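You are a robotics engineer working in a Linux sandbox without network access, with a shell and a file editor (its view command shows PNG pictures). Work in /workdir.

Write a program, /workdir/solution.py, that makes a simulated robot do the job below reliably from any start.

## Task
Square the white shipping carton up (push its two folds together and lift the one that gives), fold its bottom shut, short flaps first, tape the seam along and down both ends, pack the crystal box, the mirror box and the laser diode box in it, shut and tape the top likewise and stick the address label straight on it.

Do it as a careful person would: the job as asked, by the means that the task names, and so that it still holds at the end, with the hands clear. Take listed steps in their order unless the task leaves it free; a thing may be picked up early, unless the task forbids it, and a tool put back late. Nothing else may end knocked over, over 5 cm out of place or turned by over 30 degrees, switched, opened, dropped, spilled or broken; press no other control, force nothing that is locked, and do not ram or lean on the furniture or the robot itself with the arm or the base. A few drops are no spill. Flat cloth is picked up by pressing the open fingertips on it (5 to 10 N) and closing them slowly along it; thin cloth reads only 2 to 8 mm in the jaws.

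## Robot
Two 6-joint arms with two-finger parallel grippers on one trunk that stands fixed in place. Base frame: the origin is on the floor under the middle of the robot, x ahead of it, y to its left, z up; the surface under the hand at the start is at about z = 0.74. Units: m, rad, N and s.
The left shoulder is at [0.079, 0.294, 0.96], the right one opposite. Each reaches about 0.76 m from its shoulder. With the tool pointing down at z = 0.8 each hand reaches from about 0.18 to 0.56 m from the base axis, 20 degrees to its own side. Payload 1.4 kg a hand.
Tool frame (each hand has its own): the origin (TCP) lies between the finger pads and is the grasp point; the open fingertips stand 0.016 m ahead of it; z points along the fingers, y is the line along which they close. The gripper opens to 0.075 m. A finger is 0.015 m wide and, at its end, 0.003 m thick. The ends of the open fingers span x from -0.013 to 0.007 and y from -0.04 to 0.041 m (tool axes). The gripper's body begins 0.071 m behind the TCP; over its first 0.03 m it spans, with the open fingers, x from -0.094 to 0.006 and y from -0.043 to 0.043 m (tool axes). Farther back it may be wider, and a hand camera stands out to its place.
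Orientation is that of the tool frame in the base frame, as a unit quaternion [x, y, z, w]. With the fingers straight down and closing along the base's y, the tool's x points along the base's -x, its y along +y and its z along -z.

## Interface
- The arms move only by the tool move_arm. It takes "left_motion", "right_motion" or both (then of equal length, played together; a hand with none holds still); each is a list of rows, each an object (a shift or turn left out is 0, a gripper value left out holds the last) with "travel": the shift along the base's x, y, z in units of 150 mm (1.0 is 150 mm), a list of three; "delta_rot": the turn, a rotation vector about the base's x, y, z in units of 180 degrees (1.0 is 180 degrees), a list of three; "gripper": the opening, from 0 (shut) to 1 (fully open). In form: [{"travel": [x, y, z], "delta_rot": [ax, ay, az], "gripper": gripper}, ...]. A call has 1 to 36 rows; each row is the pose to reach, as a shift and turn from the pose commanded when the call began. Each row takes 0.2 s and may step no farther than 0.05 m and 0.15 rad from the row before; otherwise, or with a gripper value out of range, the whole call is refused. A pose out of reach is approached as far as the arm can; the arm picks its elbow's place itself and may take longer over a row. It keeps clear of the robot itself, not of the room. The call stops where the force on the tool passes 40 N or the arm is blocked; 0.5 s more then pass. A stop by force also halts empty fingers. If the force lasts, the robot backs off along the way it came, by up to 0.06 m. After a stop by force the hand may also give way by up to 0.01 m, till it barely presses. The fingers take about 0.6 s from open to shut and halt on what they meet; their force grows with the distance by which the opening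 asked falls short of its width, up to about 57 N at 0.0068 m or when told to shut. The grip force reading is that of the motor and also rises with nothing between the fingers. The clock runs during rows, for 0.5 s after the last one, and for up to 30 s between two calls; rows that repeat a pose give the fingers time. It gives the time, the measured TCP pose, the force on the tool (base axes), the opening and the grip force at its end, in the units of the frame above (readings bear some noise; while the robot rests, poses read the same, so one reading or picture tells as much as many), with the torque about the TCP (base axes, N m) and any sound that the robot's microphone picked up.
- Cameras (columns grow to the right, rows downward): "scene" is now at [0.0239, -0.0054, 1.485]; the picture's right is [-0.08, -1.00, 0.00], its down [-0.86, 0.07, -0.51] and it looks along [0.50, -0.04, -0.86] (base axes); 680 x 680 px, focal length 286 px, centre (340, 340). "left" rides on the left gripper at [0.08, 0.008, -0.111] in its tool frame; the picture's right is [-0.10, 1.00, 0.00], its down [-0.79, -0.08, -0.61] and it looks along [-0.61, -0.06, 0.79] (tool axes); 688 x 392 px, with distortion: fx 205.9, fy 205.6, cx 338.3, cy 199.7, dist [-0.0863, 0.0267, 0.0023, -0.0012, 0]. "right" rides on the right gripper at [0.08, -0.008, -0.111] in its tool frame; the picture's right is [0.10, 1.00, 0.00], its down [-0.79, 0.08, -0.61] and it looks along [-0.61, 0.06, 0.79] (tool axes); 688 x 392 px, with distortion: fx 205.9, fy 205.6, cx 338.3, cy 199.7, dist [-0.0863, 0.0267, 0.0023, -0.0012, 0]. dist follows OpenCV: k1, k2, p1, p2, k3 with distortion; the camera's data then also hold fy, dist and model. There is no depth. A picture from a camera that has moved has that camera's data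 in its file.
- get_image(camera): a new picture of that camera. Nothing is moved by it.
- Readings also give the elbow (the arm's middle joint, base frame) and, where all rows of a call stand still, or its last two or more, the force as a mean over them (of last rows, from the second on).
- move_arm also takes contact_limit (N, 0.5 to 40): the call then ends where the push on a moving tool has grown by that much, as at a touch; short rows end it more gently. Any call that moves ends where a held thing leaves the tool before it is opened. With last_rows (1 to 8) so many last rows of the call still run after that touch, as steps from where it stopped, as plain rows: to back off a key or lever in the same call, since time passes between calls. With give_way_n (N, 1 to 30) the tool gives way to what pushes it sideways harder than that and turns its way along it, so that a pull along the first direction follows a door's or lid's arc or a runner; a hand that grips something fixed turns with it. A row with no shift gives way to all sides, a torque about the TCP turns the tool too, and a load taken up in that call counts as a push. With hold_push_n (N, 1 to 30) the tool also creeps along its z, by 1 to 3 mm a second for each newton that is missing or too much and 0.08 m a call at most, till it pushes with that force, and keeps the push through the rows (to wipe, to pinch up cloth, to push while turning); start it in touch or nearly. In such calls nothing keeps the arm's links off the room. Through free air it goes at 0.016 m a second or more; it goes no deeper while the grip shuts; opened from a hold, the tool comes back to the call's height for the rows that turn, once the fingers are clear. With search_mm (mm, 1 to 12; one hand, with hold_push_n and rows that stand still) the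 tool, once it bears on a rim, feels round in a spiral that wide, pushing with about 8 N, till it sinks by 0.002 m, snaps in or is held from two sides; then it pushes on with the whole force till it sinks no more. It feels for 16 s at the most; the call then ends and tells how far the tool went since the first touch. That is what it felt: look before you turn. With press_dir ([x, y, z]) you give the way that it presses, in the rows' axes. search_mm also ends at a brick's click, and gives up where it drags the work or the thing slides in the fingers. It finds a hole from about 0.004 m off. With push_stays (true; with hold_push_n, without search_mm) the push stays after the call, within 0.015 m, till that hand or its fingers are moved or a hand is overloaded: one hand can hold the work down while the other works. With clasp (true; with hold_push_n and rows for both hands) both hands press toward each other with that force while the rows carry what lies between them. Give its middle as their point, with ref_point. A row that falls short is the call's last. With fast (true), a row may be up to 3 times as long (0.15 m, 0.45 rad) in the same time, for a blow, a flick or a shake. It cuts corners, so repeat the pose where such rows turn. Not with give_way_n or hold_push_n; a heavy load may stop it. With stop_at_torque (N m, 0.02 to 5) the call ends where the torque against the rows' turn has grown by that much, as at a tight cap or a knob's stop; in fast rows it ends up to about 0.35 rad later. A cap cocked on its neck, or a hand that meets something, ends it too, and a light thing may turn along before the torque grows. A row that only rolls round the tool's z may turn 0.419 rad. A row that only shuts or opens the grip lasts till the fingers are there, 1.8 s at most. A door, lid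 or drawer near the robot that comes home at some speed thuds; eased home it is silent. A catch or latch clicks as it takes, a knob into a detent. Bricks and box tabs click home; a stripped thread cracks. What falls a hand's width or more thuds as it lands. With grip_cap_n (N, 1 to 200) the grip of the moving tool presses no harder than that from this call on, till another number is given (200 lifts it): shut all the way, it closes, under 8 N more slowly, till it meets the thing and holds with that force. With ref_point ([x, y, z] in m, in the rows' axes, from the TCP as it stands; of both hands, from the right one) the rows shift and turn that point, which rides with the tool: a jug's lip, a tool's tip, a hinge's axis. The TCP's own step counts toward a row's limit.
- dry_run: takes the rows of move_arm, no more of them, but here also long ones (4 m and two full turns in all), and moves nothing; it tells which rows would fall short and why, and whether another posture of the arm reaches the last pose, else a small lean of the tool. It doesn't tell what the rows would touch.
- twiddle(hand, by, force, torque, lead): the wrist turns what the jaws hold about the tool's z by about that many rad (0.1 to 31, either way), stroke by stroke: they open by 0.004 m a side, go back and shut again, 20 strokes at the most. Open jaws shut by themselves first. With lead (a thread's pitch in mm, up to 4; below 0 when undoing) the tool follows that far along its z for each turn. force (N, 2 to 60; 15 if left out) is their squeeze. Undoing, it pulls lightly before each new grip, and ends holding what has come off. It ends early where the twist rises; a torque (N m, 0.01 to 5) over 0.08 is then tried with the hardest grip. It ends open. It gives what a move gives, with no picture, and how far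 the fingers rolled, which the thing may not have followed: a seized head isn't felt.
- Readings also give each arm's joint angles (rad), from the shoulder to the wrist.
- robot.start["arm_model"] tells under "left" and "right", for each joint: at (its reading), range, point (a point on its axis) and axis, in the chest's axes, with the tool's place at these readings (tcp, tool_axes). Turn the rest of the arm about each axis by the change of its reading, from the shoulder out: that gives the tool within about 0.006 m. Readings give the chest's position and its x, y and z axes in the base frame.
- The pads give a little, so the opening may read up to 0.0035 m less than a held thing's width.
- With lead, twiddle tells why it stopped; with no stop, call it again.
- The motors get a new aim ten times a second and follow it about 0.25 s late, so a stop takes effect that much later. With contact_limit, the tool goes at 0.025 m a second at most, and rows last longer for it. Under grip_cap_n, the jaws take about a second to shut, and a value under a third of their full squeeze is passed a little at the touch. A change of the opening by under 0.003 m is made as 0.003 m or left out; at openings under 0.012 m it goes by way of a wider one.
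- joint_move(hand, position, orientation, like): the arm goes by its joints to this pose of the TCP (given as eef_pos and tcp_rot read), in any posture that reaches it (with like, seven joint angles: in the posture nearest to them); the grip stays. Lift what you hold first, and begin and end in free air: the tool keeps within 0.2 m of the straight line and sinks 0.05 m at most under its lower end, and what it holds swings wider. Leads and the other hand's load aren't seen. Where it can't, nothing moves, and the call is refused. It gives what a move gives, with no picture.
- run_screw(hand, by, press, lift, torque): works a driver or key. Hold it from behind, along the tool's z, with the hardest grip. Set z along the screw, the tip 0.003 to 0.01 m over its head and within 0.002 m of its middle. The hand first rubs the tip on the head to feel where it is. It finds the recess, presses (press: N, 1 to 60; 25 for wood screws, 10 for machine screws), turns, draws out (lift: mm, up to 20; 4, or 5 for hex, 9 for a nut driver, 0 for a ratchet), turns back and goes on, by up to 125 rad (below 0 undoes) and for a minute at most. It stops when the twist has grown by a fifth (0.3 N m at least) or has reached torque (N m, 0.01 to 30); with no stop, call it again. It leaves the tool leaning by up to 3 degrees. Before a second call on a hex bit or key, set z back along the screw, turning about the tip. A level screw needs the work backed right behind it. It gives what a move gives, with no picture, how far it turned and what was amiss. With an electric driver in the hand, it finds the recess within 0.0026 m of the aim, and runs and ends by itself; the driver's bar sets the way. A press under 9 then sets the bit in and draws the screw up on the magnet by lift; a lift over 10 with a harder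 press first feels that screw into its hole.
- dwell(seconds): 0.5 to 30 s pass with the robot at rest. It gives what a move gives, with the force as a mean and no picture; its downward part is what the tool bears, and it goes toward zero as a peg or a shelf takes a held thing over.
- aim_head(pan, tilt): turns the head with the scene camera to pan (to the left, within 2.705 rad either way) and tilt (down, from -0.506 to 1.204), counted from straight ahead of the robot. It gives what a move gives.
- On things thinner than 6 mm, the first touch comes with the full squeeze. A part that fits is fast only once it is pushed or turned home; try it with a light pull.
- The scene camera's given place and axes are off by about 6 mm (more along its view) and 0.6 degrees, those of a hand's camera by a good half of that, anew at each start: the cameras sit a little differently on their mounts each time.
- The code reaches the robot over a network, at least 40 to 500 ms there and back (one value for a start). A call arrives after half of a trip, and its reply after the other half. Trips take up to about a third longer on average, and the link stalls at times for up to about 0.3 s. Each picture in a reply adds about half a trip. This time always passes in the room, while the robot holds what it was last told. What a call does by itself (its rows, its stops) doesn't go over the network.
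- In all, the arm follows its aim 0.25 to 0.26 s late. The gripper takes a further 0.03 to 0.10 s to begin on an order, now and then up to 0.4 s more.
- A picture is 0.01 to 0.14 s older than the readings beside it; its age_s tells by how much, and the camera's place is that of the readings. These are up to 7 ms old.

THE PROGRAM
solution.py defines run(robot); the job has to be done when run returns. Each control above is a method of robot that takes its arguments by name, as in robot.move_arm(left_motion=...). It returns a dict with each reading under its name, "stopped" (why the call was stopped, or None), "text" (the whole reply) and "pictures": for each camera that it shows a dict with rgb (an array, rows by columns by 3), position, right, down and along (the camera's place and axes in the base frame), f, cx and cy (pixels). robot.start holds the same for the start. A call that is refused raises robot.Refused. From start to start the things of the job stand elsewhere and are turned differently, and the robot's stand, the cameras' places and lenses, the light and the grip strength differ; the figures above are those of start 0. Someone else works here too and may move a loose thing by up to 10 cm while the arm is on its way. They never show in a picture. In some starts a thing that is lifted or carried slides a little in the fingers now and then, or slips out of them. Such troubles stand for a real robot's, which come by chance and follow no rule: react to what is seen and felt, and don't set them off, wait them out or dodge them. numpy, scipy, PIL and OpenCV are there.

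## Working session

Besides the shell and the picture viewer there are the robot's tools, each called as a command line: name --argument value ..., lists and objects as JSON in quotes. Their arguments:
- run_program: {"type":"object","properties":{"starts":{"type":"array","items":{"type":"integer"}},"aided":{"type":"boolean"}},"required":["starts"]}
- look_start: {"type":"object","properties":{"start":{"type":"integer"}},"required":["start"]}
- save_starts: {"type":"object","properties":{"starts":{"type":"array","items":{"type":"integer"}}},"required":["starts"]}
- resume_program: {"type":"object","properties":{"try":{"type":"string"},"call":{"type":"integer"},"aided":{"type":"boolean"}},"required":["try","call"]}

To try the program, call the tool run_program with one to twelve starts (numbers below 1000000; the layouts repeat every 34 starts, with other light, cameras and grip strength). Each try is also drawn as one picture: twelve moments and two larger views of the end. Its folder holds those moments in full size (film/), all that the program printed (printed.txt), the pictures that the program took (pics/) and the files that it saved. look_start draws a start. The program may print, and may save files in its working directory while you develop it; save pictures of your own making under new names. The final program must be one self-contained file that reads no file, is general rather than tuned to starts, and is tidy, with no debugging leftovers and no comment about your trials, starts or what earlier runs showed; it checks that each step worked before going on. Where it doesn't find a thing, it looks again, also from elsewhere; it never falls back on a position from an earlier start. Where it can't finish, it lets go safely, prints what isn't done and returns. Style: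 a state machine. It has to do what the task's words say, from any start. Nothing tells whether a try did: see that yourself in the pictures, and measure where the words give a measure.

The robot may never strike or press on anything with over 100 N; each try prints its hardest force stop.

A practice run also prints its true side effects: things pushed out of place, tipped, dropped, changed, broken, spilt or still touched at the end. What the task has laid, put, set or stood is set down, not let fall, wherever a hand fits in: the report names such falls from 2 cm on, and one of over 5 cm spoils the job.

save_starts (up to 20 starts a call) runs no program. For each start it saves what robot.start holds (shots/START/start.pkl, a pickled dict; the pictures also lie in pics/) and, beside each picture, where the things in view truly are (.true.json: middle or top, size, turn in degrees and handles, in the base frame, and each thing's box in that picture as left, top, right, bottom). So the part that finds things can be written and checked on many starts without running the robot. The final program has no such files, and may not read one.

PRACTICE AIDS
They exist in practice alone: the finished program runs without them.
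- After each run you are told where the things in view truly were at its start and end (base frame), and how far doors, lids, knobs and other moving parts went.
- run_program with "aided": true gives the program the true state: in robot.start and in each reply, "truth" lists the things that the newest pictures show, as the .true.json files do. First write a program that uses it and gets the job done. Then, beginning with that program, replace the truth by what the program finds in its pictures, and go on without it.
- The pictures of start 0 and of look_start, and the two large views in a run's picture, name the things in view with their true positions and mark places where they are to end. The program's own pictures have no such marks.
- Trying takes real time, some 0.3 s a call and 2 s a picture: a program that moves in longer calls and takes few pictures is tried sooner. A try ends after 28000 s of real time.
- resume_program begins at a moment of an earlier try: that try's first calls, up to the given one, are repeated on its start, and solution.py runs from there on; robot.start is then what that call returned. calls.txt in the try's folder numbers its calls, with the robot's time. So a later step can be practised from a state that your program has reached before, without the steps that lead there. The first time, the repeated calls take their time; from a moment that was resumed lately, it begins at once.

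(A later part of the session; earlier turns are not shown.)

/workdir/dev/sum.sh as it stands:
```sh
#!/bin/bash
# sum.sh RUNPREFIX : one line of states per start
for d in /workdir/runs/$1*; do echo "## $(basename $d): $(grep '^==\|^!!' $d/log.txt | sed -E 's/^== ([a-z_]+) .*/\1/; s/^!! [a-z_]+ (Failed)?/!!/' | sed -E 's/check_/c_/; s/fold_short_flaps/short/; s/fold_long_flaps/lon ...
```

run_program --starts '[0,1,4,7,9,11]' --aided true

```text
start 0: the program ran to its end; ended at 383 s after 219 calls; force stops 0; side effects: none; picture: runs/091_start0/film.png
truly, at the start (base frame, m): white shipping carton middle [0.437, -0.125, 0.742], turned -103.0 degrees; crystal box middle [0.468, 0.185, 0.757], turned 37.0 degrees; white shipping carton inside top [0.394, -0.115, 0.818], turned -103.0 degrees; mirror box middle [0.447, 0.085, 0.757], turned 26.0 degrees; laser diode box middle [0.326, 0.143, 0.755], turned 22.0 degrees; address label middle [0.585, 0.142, 0.815], turned -89.0 degrees; white shipping carton front bottom flap middle [0.35, -0.105, 0.742], turned to 0.0 degrees (shut 90.0, open 0.0); white shipping carton left bottom flap middle [0.362, -0.072, 0.748], turned to 0.0 degrees (shut 90.0, open 0.0); white shipping carton back bottom flap middle [0.316, -0.251, 0.751], turned to 0.0 degrees (shut 90.0, open 0.0); white shipping carton left wall middle [0.445, -0.091, 0.748], turned to 2.0 degrees (shut 90.0, open 0.0); white shipping carton back wall middle [0.403, -0.271, 0.751], turned to 178.0 degrees (shut 90.0, open 0.0); white shipping carton left top flap middle [0.528, -0.11, 0.748], turned to 0.0 degrees (shut 90.0, open 0.0); white shipping carton front top flap middle [0.523, -0.145, 0.742], turned to 0.0 degrees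 (shut 90.0, open 0.0); white shipping carton back top flap middle [0.489, -0.291, 0.751], turned to 0.0 degrees (shut 90.0, open 0.0); label feeder middle [0.611, 0.142, 0.777], turned -89.0 degrees
truly, at the end (base frame, m): white shipping carton middle [0.265, -0.113, 0.866], turned -40.0 degrees; crystal box middle [0.469, 0.194, 0.757], turned 41.0 degrees; white shipping carton inside top [0.315, -0.054, 0.911], turned -40.0 degrees; mirror box middle [0.391, 0.297, 0.757], turned 0.0 degrees; laser diode box middle [0.304, 0.187, 0.755], turned 32.0 degrees; address label middle [0.585, 0.142, 0.815], turned -89.0 degrees; red tape gun middle [0.383, -0.549, 0.769], turned -111.0 degrees; white shipping carton left bottom flap middle [0.251, -0.011, 0.95], turned to 16.6 degrees (shut 90.0, open 0.0); white shipping carton left wall middle [0.246, -0.002, 0.866], turned to 70.3 degrees (shut 90.0, open 0.0); white shipping carton front bottom flap middle [0.264, -0.115, 0.955], turned to -3.4 degrees (shut 90.0, open 0.0); white shipping carton left top flap middle [0.246, -0.002, 0.782], turned to 1.2 degrees (shut 90.0, open 0.0); white shipping carton back bottom flap middle [0.396, -0.035, 0.955], turned to 1.8 degrees (shut 90.0, open 0.0); white shipping carton right bottom flap middle [0.416, -0.145, 0.951], turned to 1.4 degrees (shut 90.0, open 0.0); white shipping carton back wall middle [0.397, -0.034, 0.866], turned to 109.7 degrees (shut 90.0, open 0.0); white shipping carton right wall middle [0.417, -0.146, 0.866], turned to 70.3 degrees (shut 90.0, open 0.0); white shipping carton front top flap middle [0.266, -0.113, 0.778], turned to 0.4 degrees (shut 90.0, open 0.0)
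truly, parts that move: white shipping carton front bottom flap turns from 90 (shut) to 0 (open) degrees: 0 at the start, -13.3 to 0.5 on the way, -3.4 at the end; white shipping carton left bottom flap turns from 90 (shut) to 0 (open) degrees: 0 at the start, 0 to 65.4 on the way, 16.6 at the end; white shipping carton back bottom flap turns from 90 (shut) to 0 (open) degrees: 0 at the start, -20.5 to 14.3 on the way, 1.8 at the end; white shipping carton left wall turns from 90 (shut) to 0 (open) degrees: 2 at the start, 2 to 135 on the way, 70.3 at the end; white shipping carton back wall turns from 90 (shut) to 0 (open) degrees: 178 at the start, 45 to 178 on the way, 109.7 at the end; white shipping carton left top flap turns from 90 (shut) to 0 (open) degrees: 0 at the start, 0 to 1.9 on the way, 1.2 at the end; white shipping carton front top flap turns from 90 (shut) to 0 (open) degrees: 0 at the start, 0 to 1.7 on the way, 0.4 at the end; white shipping carton back top flap turns from 90 (shut) to 0 (open) degrees: 0 at the start, 0 to 0.9 on the way, 0.7 at the end
fold_short_flaps: a short flap does not go down
fold_short_flaps: the carton does not come to its stand
fold_short_flaps: the carton is not to be seen
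fold_short_flaps: the carton is not to be seen
Not done: fold_short_flaps (bottom) and all that follows it.

start 1: the program ran to its end; ended at 518 s after 265 calls; force stops 0; side effects: none; picture: runs/091_start1/film.png
truly, at the start (base frame, m): white shipping carton middle [0.477, -0.109, 0.742], turned -76.0 degrees; crystal box middle [0.322, 0.25, 0.757], turned 158.0 degrees; white shipping carton inside top [0.434, -0.12, 0.818], turned -76.0 degrees; mirror box middle [0.473, 0.154, 0.757], turned 129.0 degrees; laser diode box middle [0.307, 0.017, 0.755], turned 83.0 degrees; address label middle [0.586, 0.11, 0.815], turned -108.0 degrees; white shipping carton left bottom flap middle [0.386, -0.096, 0.748], turned to 0.0 degrees (shut 90.0, open 0.0); white shipping carton front bottom flap middle [0.391, -0.131, 0.742], turned to 0.0 degrees (shut 90.0, open 0.0); white shipping carton left wall middle [0.468, -0.075, 0.748], turned to 2.0 degrees (shut 90.0, open 0.0); white shipping carton back bottom flap middle [0.427, -0.276, 0.751], turned to 0.0 degrees (shut 90.0, open 0.0); white shipping carton back wall middle [0.513, -0.254, 0.751], turned to 178.0 degrees (shut 90.0, open 0.0); white shipping carton left top flap middle [0.551, -0.054, 0.748], turned to 0.0 degrees (shut 90.0, open 0.0); white shipping carton front top flap middle [0.563, -0.087, 0.742], turned to 0.0 degrees (shut 90.0, open 0.0); label feeder middle [0.61, 0.102, 0.777], turned -108.0 degrees; white shipping carton back top flap middle [0.599, -0.233, 0.751], turned to 0.0 degrees (shut 90.0, open 0.0); red tape gun middle [0.472, -0.453, 0.769], turned 19.0 degrees
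truly, at the end (base frame, m): white shipping carton middle [0.308, -0.121, 0.866], turned -44.0 degrees; crystal box middle [0.322, 0.25, 0.757], turned 158.0 degrees; white shipping carton inside top [0.361, -0.066, 0.911], turned -44.0 degrees; mirror box middle [0.479, 0.169, 0.757], turned 139.0 degrees; laser diode box middle [0.435, 0.348, 0.755], turned 98.0 degrees; address label middle [0.586, 0.11, 0.815], turned -108.0 degrees; red tape gun middle [0.404, -0.552, 0.769], turned -110.0 degrees; white shipping carton left bottom flap middle [0.302, -0.017, 0.95], turned to 17.0 degrees (shut 90.0, open 0.0); white shipping carton left wall middle [0.297, -0.007, 0.866], turned to 71.3 degrees (shut 90.0, open 0.0); white shipping carton front bottom flap middle [0.306, -0.122, 0.955], turned to -3.2 degrees (shut 90.0, open 0.0); white shipping carton left top flap middle [0.297, -0.007, 0.782], turned to 0.8 degrees (shut 90.0, open 0.0); white shipping carton right bottom flap middle [0.455, -0.163, 0.951], turned to 1.4 degrees (shut 90.0, open 0.0); white shipping carton back bottom flap middle [0.444, -0.05, 0.955], turned to -0.8 degrees (shut 90.0, open 0.0); white shipping carton right wall middle [0.455, -0.164, 0.866], turned to 71.3 degrees (shut 90.0, open 0.0); white shipping carton back wall middle [0.444, -0.05, 0.866], turned to 108.7 degrees (shut 90.0, open 0.0); white shipping carton front top flap middle [0.308, -0.12, 0.778], turned to 0.6 degrees (shut 90.0, open 0.0)
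truly, parts that move: white shipping carton left bottom flap turns from 90 (shut) to 0 (open) degrees: 0 at the start, 0 to 72.4 on the way, 17 at the end; white shipping carton front bottom flap turns from 90 (shut) to 0 (open) degrees: 0 at the start, -13.2 to 1.5 on the way, -3.2 at the end; white shipping carton left wall turns from 90 (shut) to 0 (open) degrees: 2 at the start, 2 to 135 on the way, 71.3 at the end; white shipping carton back bottom flap turns from 90 (shut) to 0 (open) degrees: 0 at the start, -20.2 to 12.3 on the way, -0.8 at the end; white shipping carton back wall turns from 90 (shut) to 0 (open) degrees: 178 at the start, 45 to 178 on the way, 108.7 at the end; white shipping carton left top flap turns from 90 (shut) to 0 (open) degrees: 0 at the start, 0 to 6.4 on the way, 0.8 at the end; white shipping carton front top flap turns from 90 (shut) to 0 (open) degrees: 0 at the start, 0 to 1.6 on the way, 0.6 at the end; white shipping carton back top flap turns from 90 (shut) to 0 (open) degrees: 0 at the start, -3 to 2 on the way, 0.8 at the end
make_room: the arm was stopped (stopped in row 3 (left hand): the held thing left the tool; the commanded pose is now the measured one)
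fold_short_flaps: a short flap does not go down
fold_short_flaps: the carton does not come to its stand
fold_short_flaps: the carton does not come to its stand
fold_short_flaps: the carton is not to be seen
Not done: fold_short_flaps (bottom) and all that follows it.

start 4: the program ran to its end; ended at 136 s after 84 calls; force stops 0; side effects: none; picture: runs/091_start4/film.png
truly, at the start (base frame, m): crystal box middle [0.371, 0.115, 0.757], turned -167.0 degrees; white shipping carton inside top [0.453, -0.094, 0.818], turned -100.0 degrees; mirror box middle [0.28, -0.001, 0.757], turned -119.0 degrees; laser diode box middle [0.464, 0.254, 0.755], turned -8.0 degrees; address label middle [0.523, 0.136, 0.815], turned -103.0 degrees; white shipping carton left bottom flap middle [0.42, -0.053, 0.748], turned to 0.0 degrees (shut 90.0, open 0.0); label feeder middle [0.548, 0.131, 0.777], turned -103.0 degrees; white shipping carton front bottom flap middle [0.41, -0.087, 0.742], turned to 0.0 degrees (shut 90.0, open 0.0); white shipping carton back bottom flap middle [0.384, -0.235, 0.751], turned to 0.0 degrees (shut 90.0, open 0.0); white shipping carton left wall middle [0.503, -0.067, 0.748], turned to 2.0 degrees (shut 90.0, open 0.0); white shipping carton back wall middle [0.472, -0.25, 0.751], turned to 178.0 degrees (shut 90.0, open 0.0); white shipping carton left top flap middle [0.587, -0.082, 0.748], turned to 0.0 degrees (shut 90.0, open 0.0); white shipping carton front top flap middle [0.585, -0.117, 0.742], turned to 0.0 degrees (shut 90.0, open 0.0); white shipping carton back top flap middle [0.56, -0.265, 0.751], turned to 0.0 degrees (shut 90.0, open 0.0)
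truly, at the end (base frame, m): crystal box middle [0.371, 0.115, 0.757], turned -167.0 degrees; white shipping carton inside top [0.453, -0.094, 0.818], turned -100.0 degrees; mirror box middle [0.28, -0.001, 0.757], turned -119.0 degrees; laser diode box middle [0.464, 0.254, 0.755], turned -8.0 degrees; address label middle [0.523, 0.136, 0.815], turned -103.0 degrees; white shipping carton right bottom flap middle [0.382, -0.27, 0.744], turned to -0.0 degrees (shut 90.0, open 0.0); white shipping carton back bottom flap middle [0.384, -0.235, 0.751], turned to 0.0 degrees (shut 90.0, open 0.0); white shipping carton right wall middle [0.466, -0.284, 0.744], turned to 2.0 degrees (shut 90.0, open 0.0); red tape gun middle [0.537, -0.502, 0.769], turned -9.0 degrees; label feeder middle [0.548, 0.131, 0.777], turned -103.0 degrees; white shipping carton back wall middle [0.472, -0.25, 0.751], turned to 178.0 degrees (shut 90.0, open 0.0)
truly, parts that move: white shipping carton left bottom flap turns from 90 (shut) to 0 (open) degrees: 0 at the start, 0 to 0 on the way, 0 at the end; white shipping carton front bottom flap turns from 90 (shut) to 0 (open) degrees: 0 at the start, 0 to 0 on the way, 0 at the end; white shipping carton back bottom flap turns from 90 (shut) to 0 (open) degrees: 0 at the start, 0 to 0 on the way, 0 at the end; white shipping carton left wall turns from 90 (shut) to 0 (open) degrees: 2 at the start, 2 to 2 on the way, 2 at the end; white shipping carton back wall turns from 90 (shut) to 0 (open) degrees: 178 at the start, 178 to 178 on the way, 178 at the end; white shipping carton left top flap turns from 90 (shut) to 0 (open) degrees: 0 at the start, 0 to 0 on the way, 0 at the end; white shipping carton front top flap turns from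 90 (shut) to 0 (open) degrees: 0 at the start, 0 to 0 on the way, 0 at the end; white shipping carton back top flap turns from 90 (shut) to 0 (open) degrees: 0 at the start, 0 to 0 on the way, 0 at the end
make_room: the mirror box is no longer where it was
make_room: the mirror box is no longer where it was
make_room: the mirror box is no longer where it was
make_room: the mirror box is no longer where it was
Not done: make_room (bottom) and all that follows it.

start 7: the program ran to its end; ended at 327 s after 172 calls; force stops 0; side effects: none; picture: runs/091_start7/film.png
truly, at the start (base frame, m): white shipping carton middle [0.382, -0.095, 0.742], turned -75.0 degrees; crystal box middle [0.4, 0.222, 0.757], turned 116.0 degrees; white shipping carton inside top [0.339, -0.107, 0.818], turned -75.0 degrees; mirror box middle [0.419, 0.331, 0.757], turned -42.0 degrees; laser diode box middle [0.505, 0.275, 0.755], turned -29.0 degrees; address label middle [0.606, 0.107, 0.815], turned -88.0 degrees; white shipping carton left bottom flap middle [0.291, -0.083, 0.748], turned to 0.0 degrees (shut 90.0, open 0.0); white shipping carton front bottom flap middle [0.296, -0.118, 0.742], turned to 0.0 degrees (shut 90.0, open 0.0); white shipping carton left wall middle [0.373, -0.061, 0.748], turned to 2.0 degrees (shut 90.0, open 0.0); white shipping carton back bottom flap middle [0.335, -0.263, 0.751], turned to 0.0 degrees (shut 90.0, open 0.0); white shipping carton left top flap middle [0.455, -0.039, 0.748], turned to 0.0 degrees (shut 90.0, open 0.0); white shipping carton back wall middle [0.421, -0.24, 0.751], turned to 178.0 degrees (shut 90.0, open 0.0); white shipping carton front top flap middle [0.468, -0.072, 0.742],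 turned to 0.0 degrees (shut 90.0, open 0.0); white shipping carton back top flap middle [0.507, -0.217, 0.751], turned to 0.0 degrees (shut 90.0, open 0.0); label feeder middle [0.632, 0.108, 0.777], turned -88.0 degrees; red tape gun middle [0.485, -0.469, 0.769], turned 33.0 degrees
truly, at the end (base frame, m): white shipping carton middle [0.302, -0.119, 0.866], turned -40.0 degrees; crystal box middle [0.4, 0.222, 0.757], turned 116.0 degrees; white shipping carton inside top [0.351, -0.061, 0.911], turned -40.0 degrees; mirror box middle [0.419, 0.331, 0.757], turned -42.0 degrees; laser diode box middle [0.505, 0.275, 0.755], turned -29.0 degrees; address label middle [0.606, 0.107, 0.815], turned -88.0 degrees; red tape gun middle [0.385, -0.548, 0.769], turned -111.0 degrees; white shipping carton left bottom flap middle [0.286, -0.012, 0.951], turned to 1.3 degrees (shut 90.0, open 0.0); white shipping carton left wall middle [0.286, -0.012, 0.866], turned to 66.6 degrees (shut 90.0, open 0.0); white shipping carton front bottom flap middle [0.301, -0.119, 0.955], turned to -0.5 degrees (shut 90.0, open 0.0); white shipping carton left top flap middle [0.286, -0.012, 0.782], turned to -0.0 degrees (shut 90.0, open 0.0); white shipping carton right bottom flap middle [0.454, -0.157, 0.951], turned to 1.4 degrees (shut 90.0, open 0.0); white shipping carton back bottom flap middle [0.439, -0.05, 0.955], turned to -0.0 degrees (shut 90.0, open 0.0); white shipping carton right wall middle [0.455, -0.158, 0.866], turned to 66.6 degrees (shut 90.0, open 0.0); white shipping carton back wall middle [0.439, -0.05, 0.866], turned to 113.4 degrees (shut 90.0, open 0.0); white shipping carton front top flap middle [0.302, -0.119, 0.778], turned to 1.0 degrees (shut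 90.0, open 0.0)
truly, parts that move: white shipping carton left bottom flap turns from 90 (shut) to 0 (open) degrees: 0 at the start, 0 to 2.6 on the way, 1.3 at the end; white shipping carton front bottom flap turns from 90 (shut) to 0 (open) degrees: 0 at the start, -0.5 to 1 on the way, -0.5 at the end; white shipping carton left wall turns from 90 (shut) to 0 (open) degrees: 2 at the start, 2 to 135 on the way, 66.6 at the end; white shipping carton back bottom flap turns from 90 (shut) to 0 (open) degrees: 0 at the start, -20.9 to 12.8 on the way, -0 at the end; white shipping carton left top flap turns from 90 (shut) to 0 (open) degrees: 0 at the start, 0 to 0 on the way, -0 at the end; white shipping carton back wall turns from 90 (shut) to 0 (open) degrees: 178 at the start, 45 to 178 on the way, 113.4 at the end; white shipping carton front top flap turns from 90 (shut) to 0 (open) degrees: 0 at the start, 0 to 5 on the way, 1 at the end; white shipping carton back top flap turns from 90 (shut) to 0 (open) degrees: 0 at the start, 0 to 0.1 on the way, 0.1 at the end
fold_short_flaps: the carton is not to be seen
fold_short_flaps: the carton is not to be seen
fold_short_flaps: the carton is not to be seen
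fold_short_flaps: the carton is not to be seen
Not done: fold_short_flaps (bottom) and all that follows it.

start 9: the program ran to its end; ended at 305 s after 151 calls; force stops 0; side effects: none; picture: runs/091_start9/film.png
truly, at the start (base frame, m): white shipping carton middle [0.322, 0.006, 0.742], turned -84.0 degrees; crystal box middle [0.35, 0.255, 0.757], turned -124.0 degrees; white shipping carton inside top [0.277, 0.002, 0.818], turned -84.0 degrees; mirror box middle [0.541, 0.343, 0.757], turned -179.0 degrees; laser diode box middle [0.259, 0.192, 0.755], turned 9.0 degrees; address label middle [0.448, 0.225, 0.815], turned -89.0 degrees; white shipping carton left bottom flap middle [0.234, 0.033, 0.748], turned to 0.0 degrees (shut 90.0, open 0.0); white shipping carton left wall middle [0.318, 0.041, 0.748], turned to 2.0 degrees (shut 90.0, open 0.0); white shipping carton front bottom flap middle [0.233, -0.002, 0.742], turned to 0.0 degrees (shut 90.0, open 0.0); white shipping carton left top flap middle [0.403, 0.049, 0.748], turned to 0.0 degrees (shut 90.0, open 0.0); white shipping carton front top flap middle [0.41, 0.015, 0.742], turned to 0.0 degrees (shut 90.0, open 0.0); white shipping carton back wall middle [0.336, -0.143, 0.751], turned to 178.0 degrees (shut 90.0, open 0.0); white shipping carton back bottom flap middle [0.248, -0.152, 0.751], turned to 0.0 degrees (shut 90.0, open 0.0); white shipping carton back top flap middle [0.425, -0.134, 0.751], turned to 0.0 degrees (shut 90.0, open 0.0); label feeder middle [0.474, 0.225, 0.777], turned -89.0 degrees; leaflet middle [0.702, -0.011, 0.873], turned -98.0 degrees
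truly, at the end (base frame, m): white shipping carton middle [0.332, -0.139, 0.866], turned -21.0 degrees; crystal box middle [0.35, 0.255, 0.757], turned -124.0 degrees; white shipping carton inside top [0.36, -0.067, 0.911], turned -21.0 degrees; mirror box middle [0.541, 0.343, 0.757], turned -179.0 degrees; laser diode box middle [0.259, 0.192, 0.755], turned 9.0 degrees; address label middle [0.447, 0.225, 0.815], turned -89.0 degrees; red tape gun middle [0.384, -0.545, 0.769], turned -111.0 degrees; label feeder middle [0.473, 0.226, 0.777], turned -89.0 degrees; white shipping carton left bottom flap middle [0.278, -0.039, 0.951], turned to 1.2 degrees (shut 90.0, open 0.0); white shipping carton front bottom flap middle [0.333, -0.138, 0.955], turned to 1.3 degrees (shut 90.0, open 0.0); white shipping carton left wall middle [0.277, -0.039, 0.866], turned to 70.9 degrees (shut 90.0, open 0.0); white shipping carton back bottom flap middle [0.43, -0.021, 0.955], turned to 0.7 degrees (shut 90.0, open 0.0); white shipping carton back wall middle [0.43, -0.021, 0.866], turned to 109.1 degrees (shut 90.0, open 0.0); white shipping carton left top flap middle [0.277, -0.039, 0.782], turned to -0.0 degrees (shut 90.0, open 0.0); white shipping carton front top flap middle [0.332, -0.138, 0.778], turned to 0.5 degrees (shut 90.0, open 0.0); white shipping carton back top flap middle [0.43, -0.021, 0.778], turned to 0.3 degrees (shut 90.0, open 0.0)
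truly, parts that move: white shipping carton left bottom flap turns from 90 (shut) to 0 (open) degrees: 0 at the start, 0 to 5.2 on the way, 1.2 at the end; white shipping carton left wall turns from 90 (shut) to 0 (open) degrees: 2 at the start, 2 to 135 on the way, 70.9 at the end; white shipping carton front bottom flap turns from 90 (shut) to 0 (open) degrees: 0 at the start, 0 to 1.3 on the way, 1.3 at the end; white shipping carton left top flap turns from 90 (shut) to 0 (open) degrees: 0 at the start, 0 to 0 on the way, -0 at the end; white shipping carton front top flap turns from 90 (shut) to 0 (open) degrees: 0 at the start, 0 to 4.1 on the way, 0.5 at the end; white shipping carton back wall turns from 90 (shut) to 0 (open) degrees: 178 at the start, 45 to 178 on the way, 109.1 at the end; white shipping carton back bottom flap turns from 90 (shut) to 0 (open) degrees: 0 at the start, -22.1 to 11.4 on the way, 0.7 at the end; white shipping carton back top flap turns from 90 (shut) to 0 (open) degrees: 0 at the start, 0 to 0.3 on the way, 0.3 at the end
fold_short_flaps: the carton does not come to its stand
fold_short_flaps: the arm was stopped (right hand out of reach, approached as far as the arm can)
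fold_short_flaps: the arm was stopped (right hand out of reach, approached as far as the arm can)
fold_short_flaps: the arm was stopped (right hand out of reach, approached as far as the arm can)
Not done: fold_short_flaps (bottom) and all that follows it.

start 11: the program ran to its end; ended at 551 s after 255 calls; force stops 0; side effects: none; picture: runs/091_start11/film.png
truly, at the start (base frame, m): white shipping carton middle [0.451, -0.097, 0.742], turned -61.0 degrees; crystal box middle [0.369, 0.245, 0.757], turned -42.0 degrees; white shipping carton inside top [0.412, -0.119, 0.818], turned -61.0 degrees; mirror box middle [0.528, 0.126, 0.757], turned 144.0 degrees; laser diode box middle [0.399, 0.083, 0.755], turned -15.0 degrees; address label middle [0.652, 0.147, 0.815], turned -120.0 degrees; white shipping carton left bottom flap middle [0.359, -0.107, 0.748], turned to 0.0 degrees (shut 90.0, open 0.0); white shipping carton front bottom flap middle [0.373, -0.14, 0.742], turned to 0.0 degrees (shut 90.0, open 0.0); white shipping carton left wall middle [0.434, -0.067, 0.748], turned to 2.0 degrees (shut 90.0, open 0.0); white shipping carton back bottom flap middle [0.445, -0.272, 0.751], turned to 0.0 degrees (shut 90.0, open 0.0); white shipping carton left top flap middle [0.508, -0.026, 0.748], turned to 0.0 degrees (shut 90.0, open 0.0); white shipping carton front top flap middle [0.529, -0.055, 0.742], turned to 0.0 degrees (shut 90.0, open 0.0); white shipping carton back wall middle [0.523, -0.229, 0.751], turned to 178.0 degrees (shut 90.0, open 0.0); white shipping carton back top flap middle [0.601, -0.186, 0.751], turned to 0.0 degrees (shut 90.0, open 0.0); label feeder middle [0.675, 0.134, 0.777], turned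 -120.0 degrees; red tape gun middle [0.496, -0.46, 0.769], turned 24.0 degrees
truly, at the end (base frame, m): white shipping carton middle [0.294, -0.122, 0.866], turned -43.0 degrees; crystal box middle [0.369, 0.245, 0.757], turned -42.0 degrees; white shipping carton inside top [0.346, -0.066, 0.911], turned -43.0 degrees; mirror box middle [0.528, 0.126, 0.757], turned 144.0 degrees; laser diode box middle [0.41, 0.139, 0.755], turned -116.0 degrees; address label middle [0.652, 0.147, 0.815], turned -120.0 degrees; red tape gun middle [0.385, -0.554, 0.769], turned -110.0 degrees; white shipping carton left bottom flap middle [0.283, -0.014, 0.951], turned to 1.2 degrees (shut 90.0, open 0.0); white shipping carton left wall middle [0.283, -0.013, 0.866], turned to 67.1 degrees (shut 90.0, open 0.0); white shipping carton front bottom flap middle [0.293, -0.123, 0.955], turned to -1.5 degrees (shut 90.0, open 0.0); white shipping carton left top flap middle [0.283, -0.013, 0.782], turned to 0.0 degrees (shut 90.0, open 0.0); white shipping carton right bottom flap middle [0.443, -0.164, 0.951], turned to 6.5 degrees (shut 90.0, open 0.0); white shipping carton right wall middle [0.444, -0.168, 0.866], turned to 67.1 degrees (shut 90.0, open 0.0); white shipping carton back bottom flap middle [0.434, -0.058, 0.955], turned to -1.3 degrees (shut 90.0, open 0.0); white shipping carton front top flap middle [0.294, -0.122, 0.778], turned to 0.1 degrees (shut 90.0, open 0.0); white shipping carton back wall middle [0.434, -0.059, 0.866], turned to 112.9 degrees (shut 90.0, open 0.0)
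truly, parts that move: white shipping carton left bottom flap turns from 90 (shut) to 0 (open) degrees: 0 at the start, 0 to 9 on the way, 1.2 at the end; white shipping carton front bottom flap turns from 90 (shut) to 0 (open) degrees: 0 at the start, -2.3 to 0.5 on the way, -1.5 at the end; white shipping carton left wall turns from 90 (shut) to 0 (open) degrees: 2 at the start, 2 to 135 on the way, 67.1 at the end; white shipping carton back bottom flap turns from 90 (shut) to 0 (open) degrees: 0 at the start, -20.8 to 11.5 on the way, -1.3 at the end; white shipping carton left top flap turns from 90 (shut) to 0 (open) degrees: 0 at the start, 0 to 0 on the way, 0 at the end; white shipping carton front top flap turns from 90 (shut) to 0 (open) degrees: 0 at the start, -0.2 to 4.9 on the way, 0.1 at the end; white shipping carton back wall turns from 90 (shut) to 0 (open) degrees: 178 at the start, 45 to 178 on the way, 112.9 at the end; white shipping carton back top flap turns from 90 (shut) to 0 (open) degrees: 0 at the start, 0 to 0.4 on the way, 0.2 at the end
fold_short_flaps: the carton does not come to its stand
fold_short_flaps: the carton does not come to its stand
fold_short_flaps: the carton does not come to its stand
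fold_short_flaps: the carton does not come to its stand
Not done: fold_short_flaps (bottom) and all that follows it.
```

```bash
cd /workdir; dev/sum.sh 091
```

```text
## 091_start0:  survey make_roomx2 turn_gun slide_flatx2 square_up c_square stand_up c_standing short !!('a short flap does not go down') short !!('the carton does not come to its stand') short !!('the carton is not to be seen') short !!('the carton is not to be seen')

## 091_start1:  survey make_room !!('the arm was stopped (stopped in row 3 (left hand): the held thing make_roomx2 turn_gun slide_flatx4 square_up c_square stand_up c_standing short !!('a short flap does not go down') short !!('the carton does not come to its stand') short !!('the carton does not come to its stand') short !!('the carton is not to be seen')

## 091_start11:  survey make_roomx2 turn_gun slide_flatx5 square_up c_square stand_up c_standing short !!('the carton does not come to its stand') short !!('the carton does not come to its stand') short !!('the carton does not come to its stand') short !!('the carton does not come to its stand')

## 091_start4:  survey make_room !!('the mirror box is no longer where it was') make_room !!('the mirror box is no longer where it was') make_room !!('the mirror box is no longer where it was') make_room !!('the mirror box is no longer where it was')

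## 091_start7:  START c_square stand_up c_standing short !!('the carton is not to be seen') short !!('the carton is not to be seen') short !!('the carton is not to be seen') short !!('the carton is not to be seen')

## 091_start9:  START c_square stand_up c_standing short !!('the carton does not come to its stand') short !!('the arm was stopped (right hand out of reach, approached as far as short !!('the arm was stopped (right hand out of reach, approached as far as short !!('the arm was stopped (right hand out of reach, approached as far as
```

```bash
cd /workdir; ls; wc -l src/*.py; cat src/00_base.py src/60_job.py
```

```text
__pycache__
dev
pics
runs
shots
solution.py
src
start0
tab.py
   77 src/00_base.py
   62 src/10_kin.py
  179 src/20_arms.py
  212 src/30_view.py
  224 src/40_things.py
  102 src/50_hands.py
   73 src/60_job.py
  358 src/62_setup.py
  258 src/64_tape.py
   32 src/69_machine.py
 1577 total
"""Sets up a shipping carton, packs three boxes in it, tapes it shut and labels it, with two arms.

Lengths are in metres and angles in degrees, except joint angles (rad). The carton's own frame has
x across the seam (away from the robot), y along the seam (to the left) and z up.
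"""
import cv2
import numpy as np
from scipy.optimize import least_squares
from scipy.spatial.transform import Rotation

X, Y, Z = np.eye(3)
TABLE = .74


def unit(v):
    return np.asarray(v, float) / np.linalg.norm(v)


def cap(v, most):
    return v * min(1., most / max(np.linalg.norm(v), 1e-9))


def wrap(angle, period=360.):
    return (angle + period / 2) % period - period / 2


def sin(angle):
    return np.sin(np.radians(angle))


def cos(angle):
    return np.cos(np.radians(angle))


def turn(rotvec):
    return Rotation.from_rotvec(rotvec).as_matrix()


def rotvec(R):
    return Rotation.from_matrix(R).as_rotvec()


def rot(axis, angle):
    return turn(unit(axis) * np.radians(angle))


def heading(v):
    return np.degrees(np.arctan2(v[1], v[0]))


def ori(yaw=0., pitch=0., roll=0.):
    """A tool orientation: the fingers point down, tipped by pitch toward the heading yaw, and rolled."""
    return rot(Z, yaw) @ rot(Y, 180 - pitch) @ rot(Z, roll)


class Frame:
    """A place on or over the table with a heading; calling it turns local coordinates into base ones."""

    def __init__(self, x, y, yaw, z=TABLE):
        self.p, self.yaw, self.R = np.array([x, y, z], float), float(yaw), rot(Z, yaw)

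    def __call__(self, x, y=None, z=0.):
        return self.p + np.asarray(x if y is None else [x, y, z], float) @ self.R.T

    def local(self, points):
        return (np.asarray(points) - self.p) @ self.R

    def raised(self, height):
        return Frame(*self.p[:2], self.yaw, self.p[2] + height)

    def off(self, other):
        return np.linalg.norm((self.p - other.p)[:2])

    @property
    def pose(self):
        return np.array([self.p[0], self.p[1], self.yaw])



# ---------------------------------------------------------------- the job

BOX_SQUEEZE = 13.
HANDLE_WIDTH, HANDLE_GRASP = .022, np.array([.006, .002, .025])
GUN_WEIGHT, GUN_MIDDLE = 3.5, np.array([.13, .01, .03])
MOST_ENTRIES, MOST_FAILURES = 8, 3
ROLLER, ROLLER_RADIUS = np.array([.2345, -.0325, .029]), .0125
SHUT_FINGERS = np.array([[x, side * np.interp(-z, (-.016, .02, .055), (.003, .0095, .027)), z] for side in (1, -1)
                         for z in np.arange(.016, -.04, -.004) for x in (.006, .9 * z - .024)])
HOLD_Y, ROLLING_FORCE = .075, 5.5
LEFT_TIP = np.array([0, OPEN / 2, .016])
RIM = {'bottom': .175, 'top': .103}
STANDS = {'bottom': (.005, .015), 'packing': (-.015, .035), 'top': (.02, -.035)}
BOX_DEPTH, FLOOR = .016, .008
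LABEL_SHIFT = .028
# For each box: where along it the fingers take it, and (x, y, pitch, slant) of the fingertips halfway down and on the floor.
PACKING = {'crystal box': (-.023, (.025, 0, 0, 18), (.04, .007, 0, 18)),
           'mirror box': (.007, (0, -.03, 14, 4), (-.004, -.059, 28, 0)),
           'laser diode box': (-.013, (-.005, -.002, 4, 5), (-.018, -.005, 6, 0))}


def on_fold(tube, opening, x, inward, above):
    """A point near the fold that rises as the lying tube opens."""
    return tube(x, -LONG - .15 * cos(opening) + inward, .15 * sin(opening) + above)


def on_top(tube, opening, inward):
    """The left fingertip of the open right hand on the lying tube's top."""
    R = tube.R @ rot(X, np.interp(opening, (90, 110), (22, 6))) @ ori(0, 8)
    return at(on_fold(tube, opening, -.01, inward, .005), R, OPEN, LEFT_TIP)


def on_flap(outward, angle, r, off=0.):
    """The point r from the hinge of the flap on that side, bent in by the angle, and off its outer face."""
    return outward * (abs(outward) @ [WIDE - .0015, LONG, 0] - r * sin(angle) + off * cos(angle)) + Z * (r * cos(angle) + off * sin(angle))


def over(rim, hand, point, tilt, grip=0., lean=0.):
    """The fingertips at a point of the carton, with the hand tilted toward its own end of the seam."""
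    return at(rim(point), rim.R @ rot(Y, -lean) @ ori(-90 * SIDE[hand], tilt), grip, [.003, 0, .016])


def on_long_flap(rim, hand, angle, y, off=0.):
    """The shut fingertips on a long flap: the left on the near one, the right on the far one."""
    return over(rim, hand, on_flap(-SIDE[hand] * X, angle, .057, off + .004) + y * Y, 45)


def flap_force(outward, angle):
    """The force that bends a flap, with a little more downward than it takes."""
    dip = max(angle, 35) + 8 * cos(angle)
    return abs(outward) @ [4.5, 3.2, 0] * np.interp(angle, (0, 25), (.3, 1)) * (-cos(dip) * outward - sin(dip) * Z)


def plough(rim, outward, angle, off=0., along=0.):
    """The fingers' slanted edge on the top edge of a flap, and their tips on its face once it leans further than they do."""
    R = rim.R @ rot(abs(outward), -abs(outward) @ [20, 10, 0]) @ ori(heading(-outward), np.interp(angle, (0, 30, 60, 90), (10, 22, 32, 38)))
    if angle < 26:
        return at(rim(on_flap(outward, angle, FLAP, off) + along), R, 0., [-.02, 0, .006])
    return at(rim(on_flap(outward, angle, FLAP - .014, off) + along), R, 0., [np.interp(angle, (55, 70), (-.01, .004)), 0, .016])


def peg(rim, hand, outward, off=0., depth=.028):
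    """The shut fingers hanging beside a wall, near the corner where they turn the carton to the left."""
    along = np.cross(Z, outward)
    point = rim((outward + along) * [WIDE, LONG, 0] - .022 * along - depth * Z)
    lean = np.interp(np.linalg.norm((point - shoulder(hand))[:2]), (.4, .56), (4, 34))
    R = leaning(hand, point, lean) @ ori(rim.yaw + heading(outward) - 90 * SIDE[hand])
    fingers = (SHUT_FINGERS - TIP) @ R.T @ rim.R
    return at(point + rim.R @ outward * (off - (fingers[fingers[:, 2] < depth] @ outward).min()), R, 0.)
```

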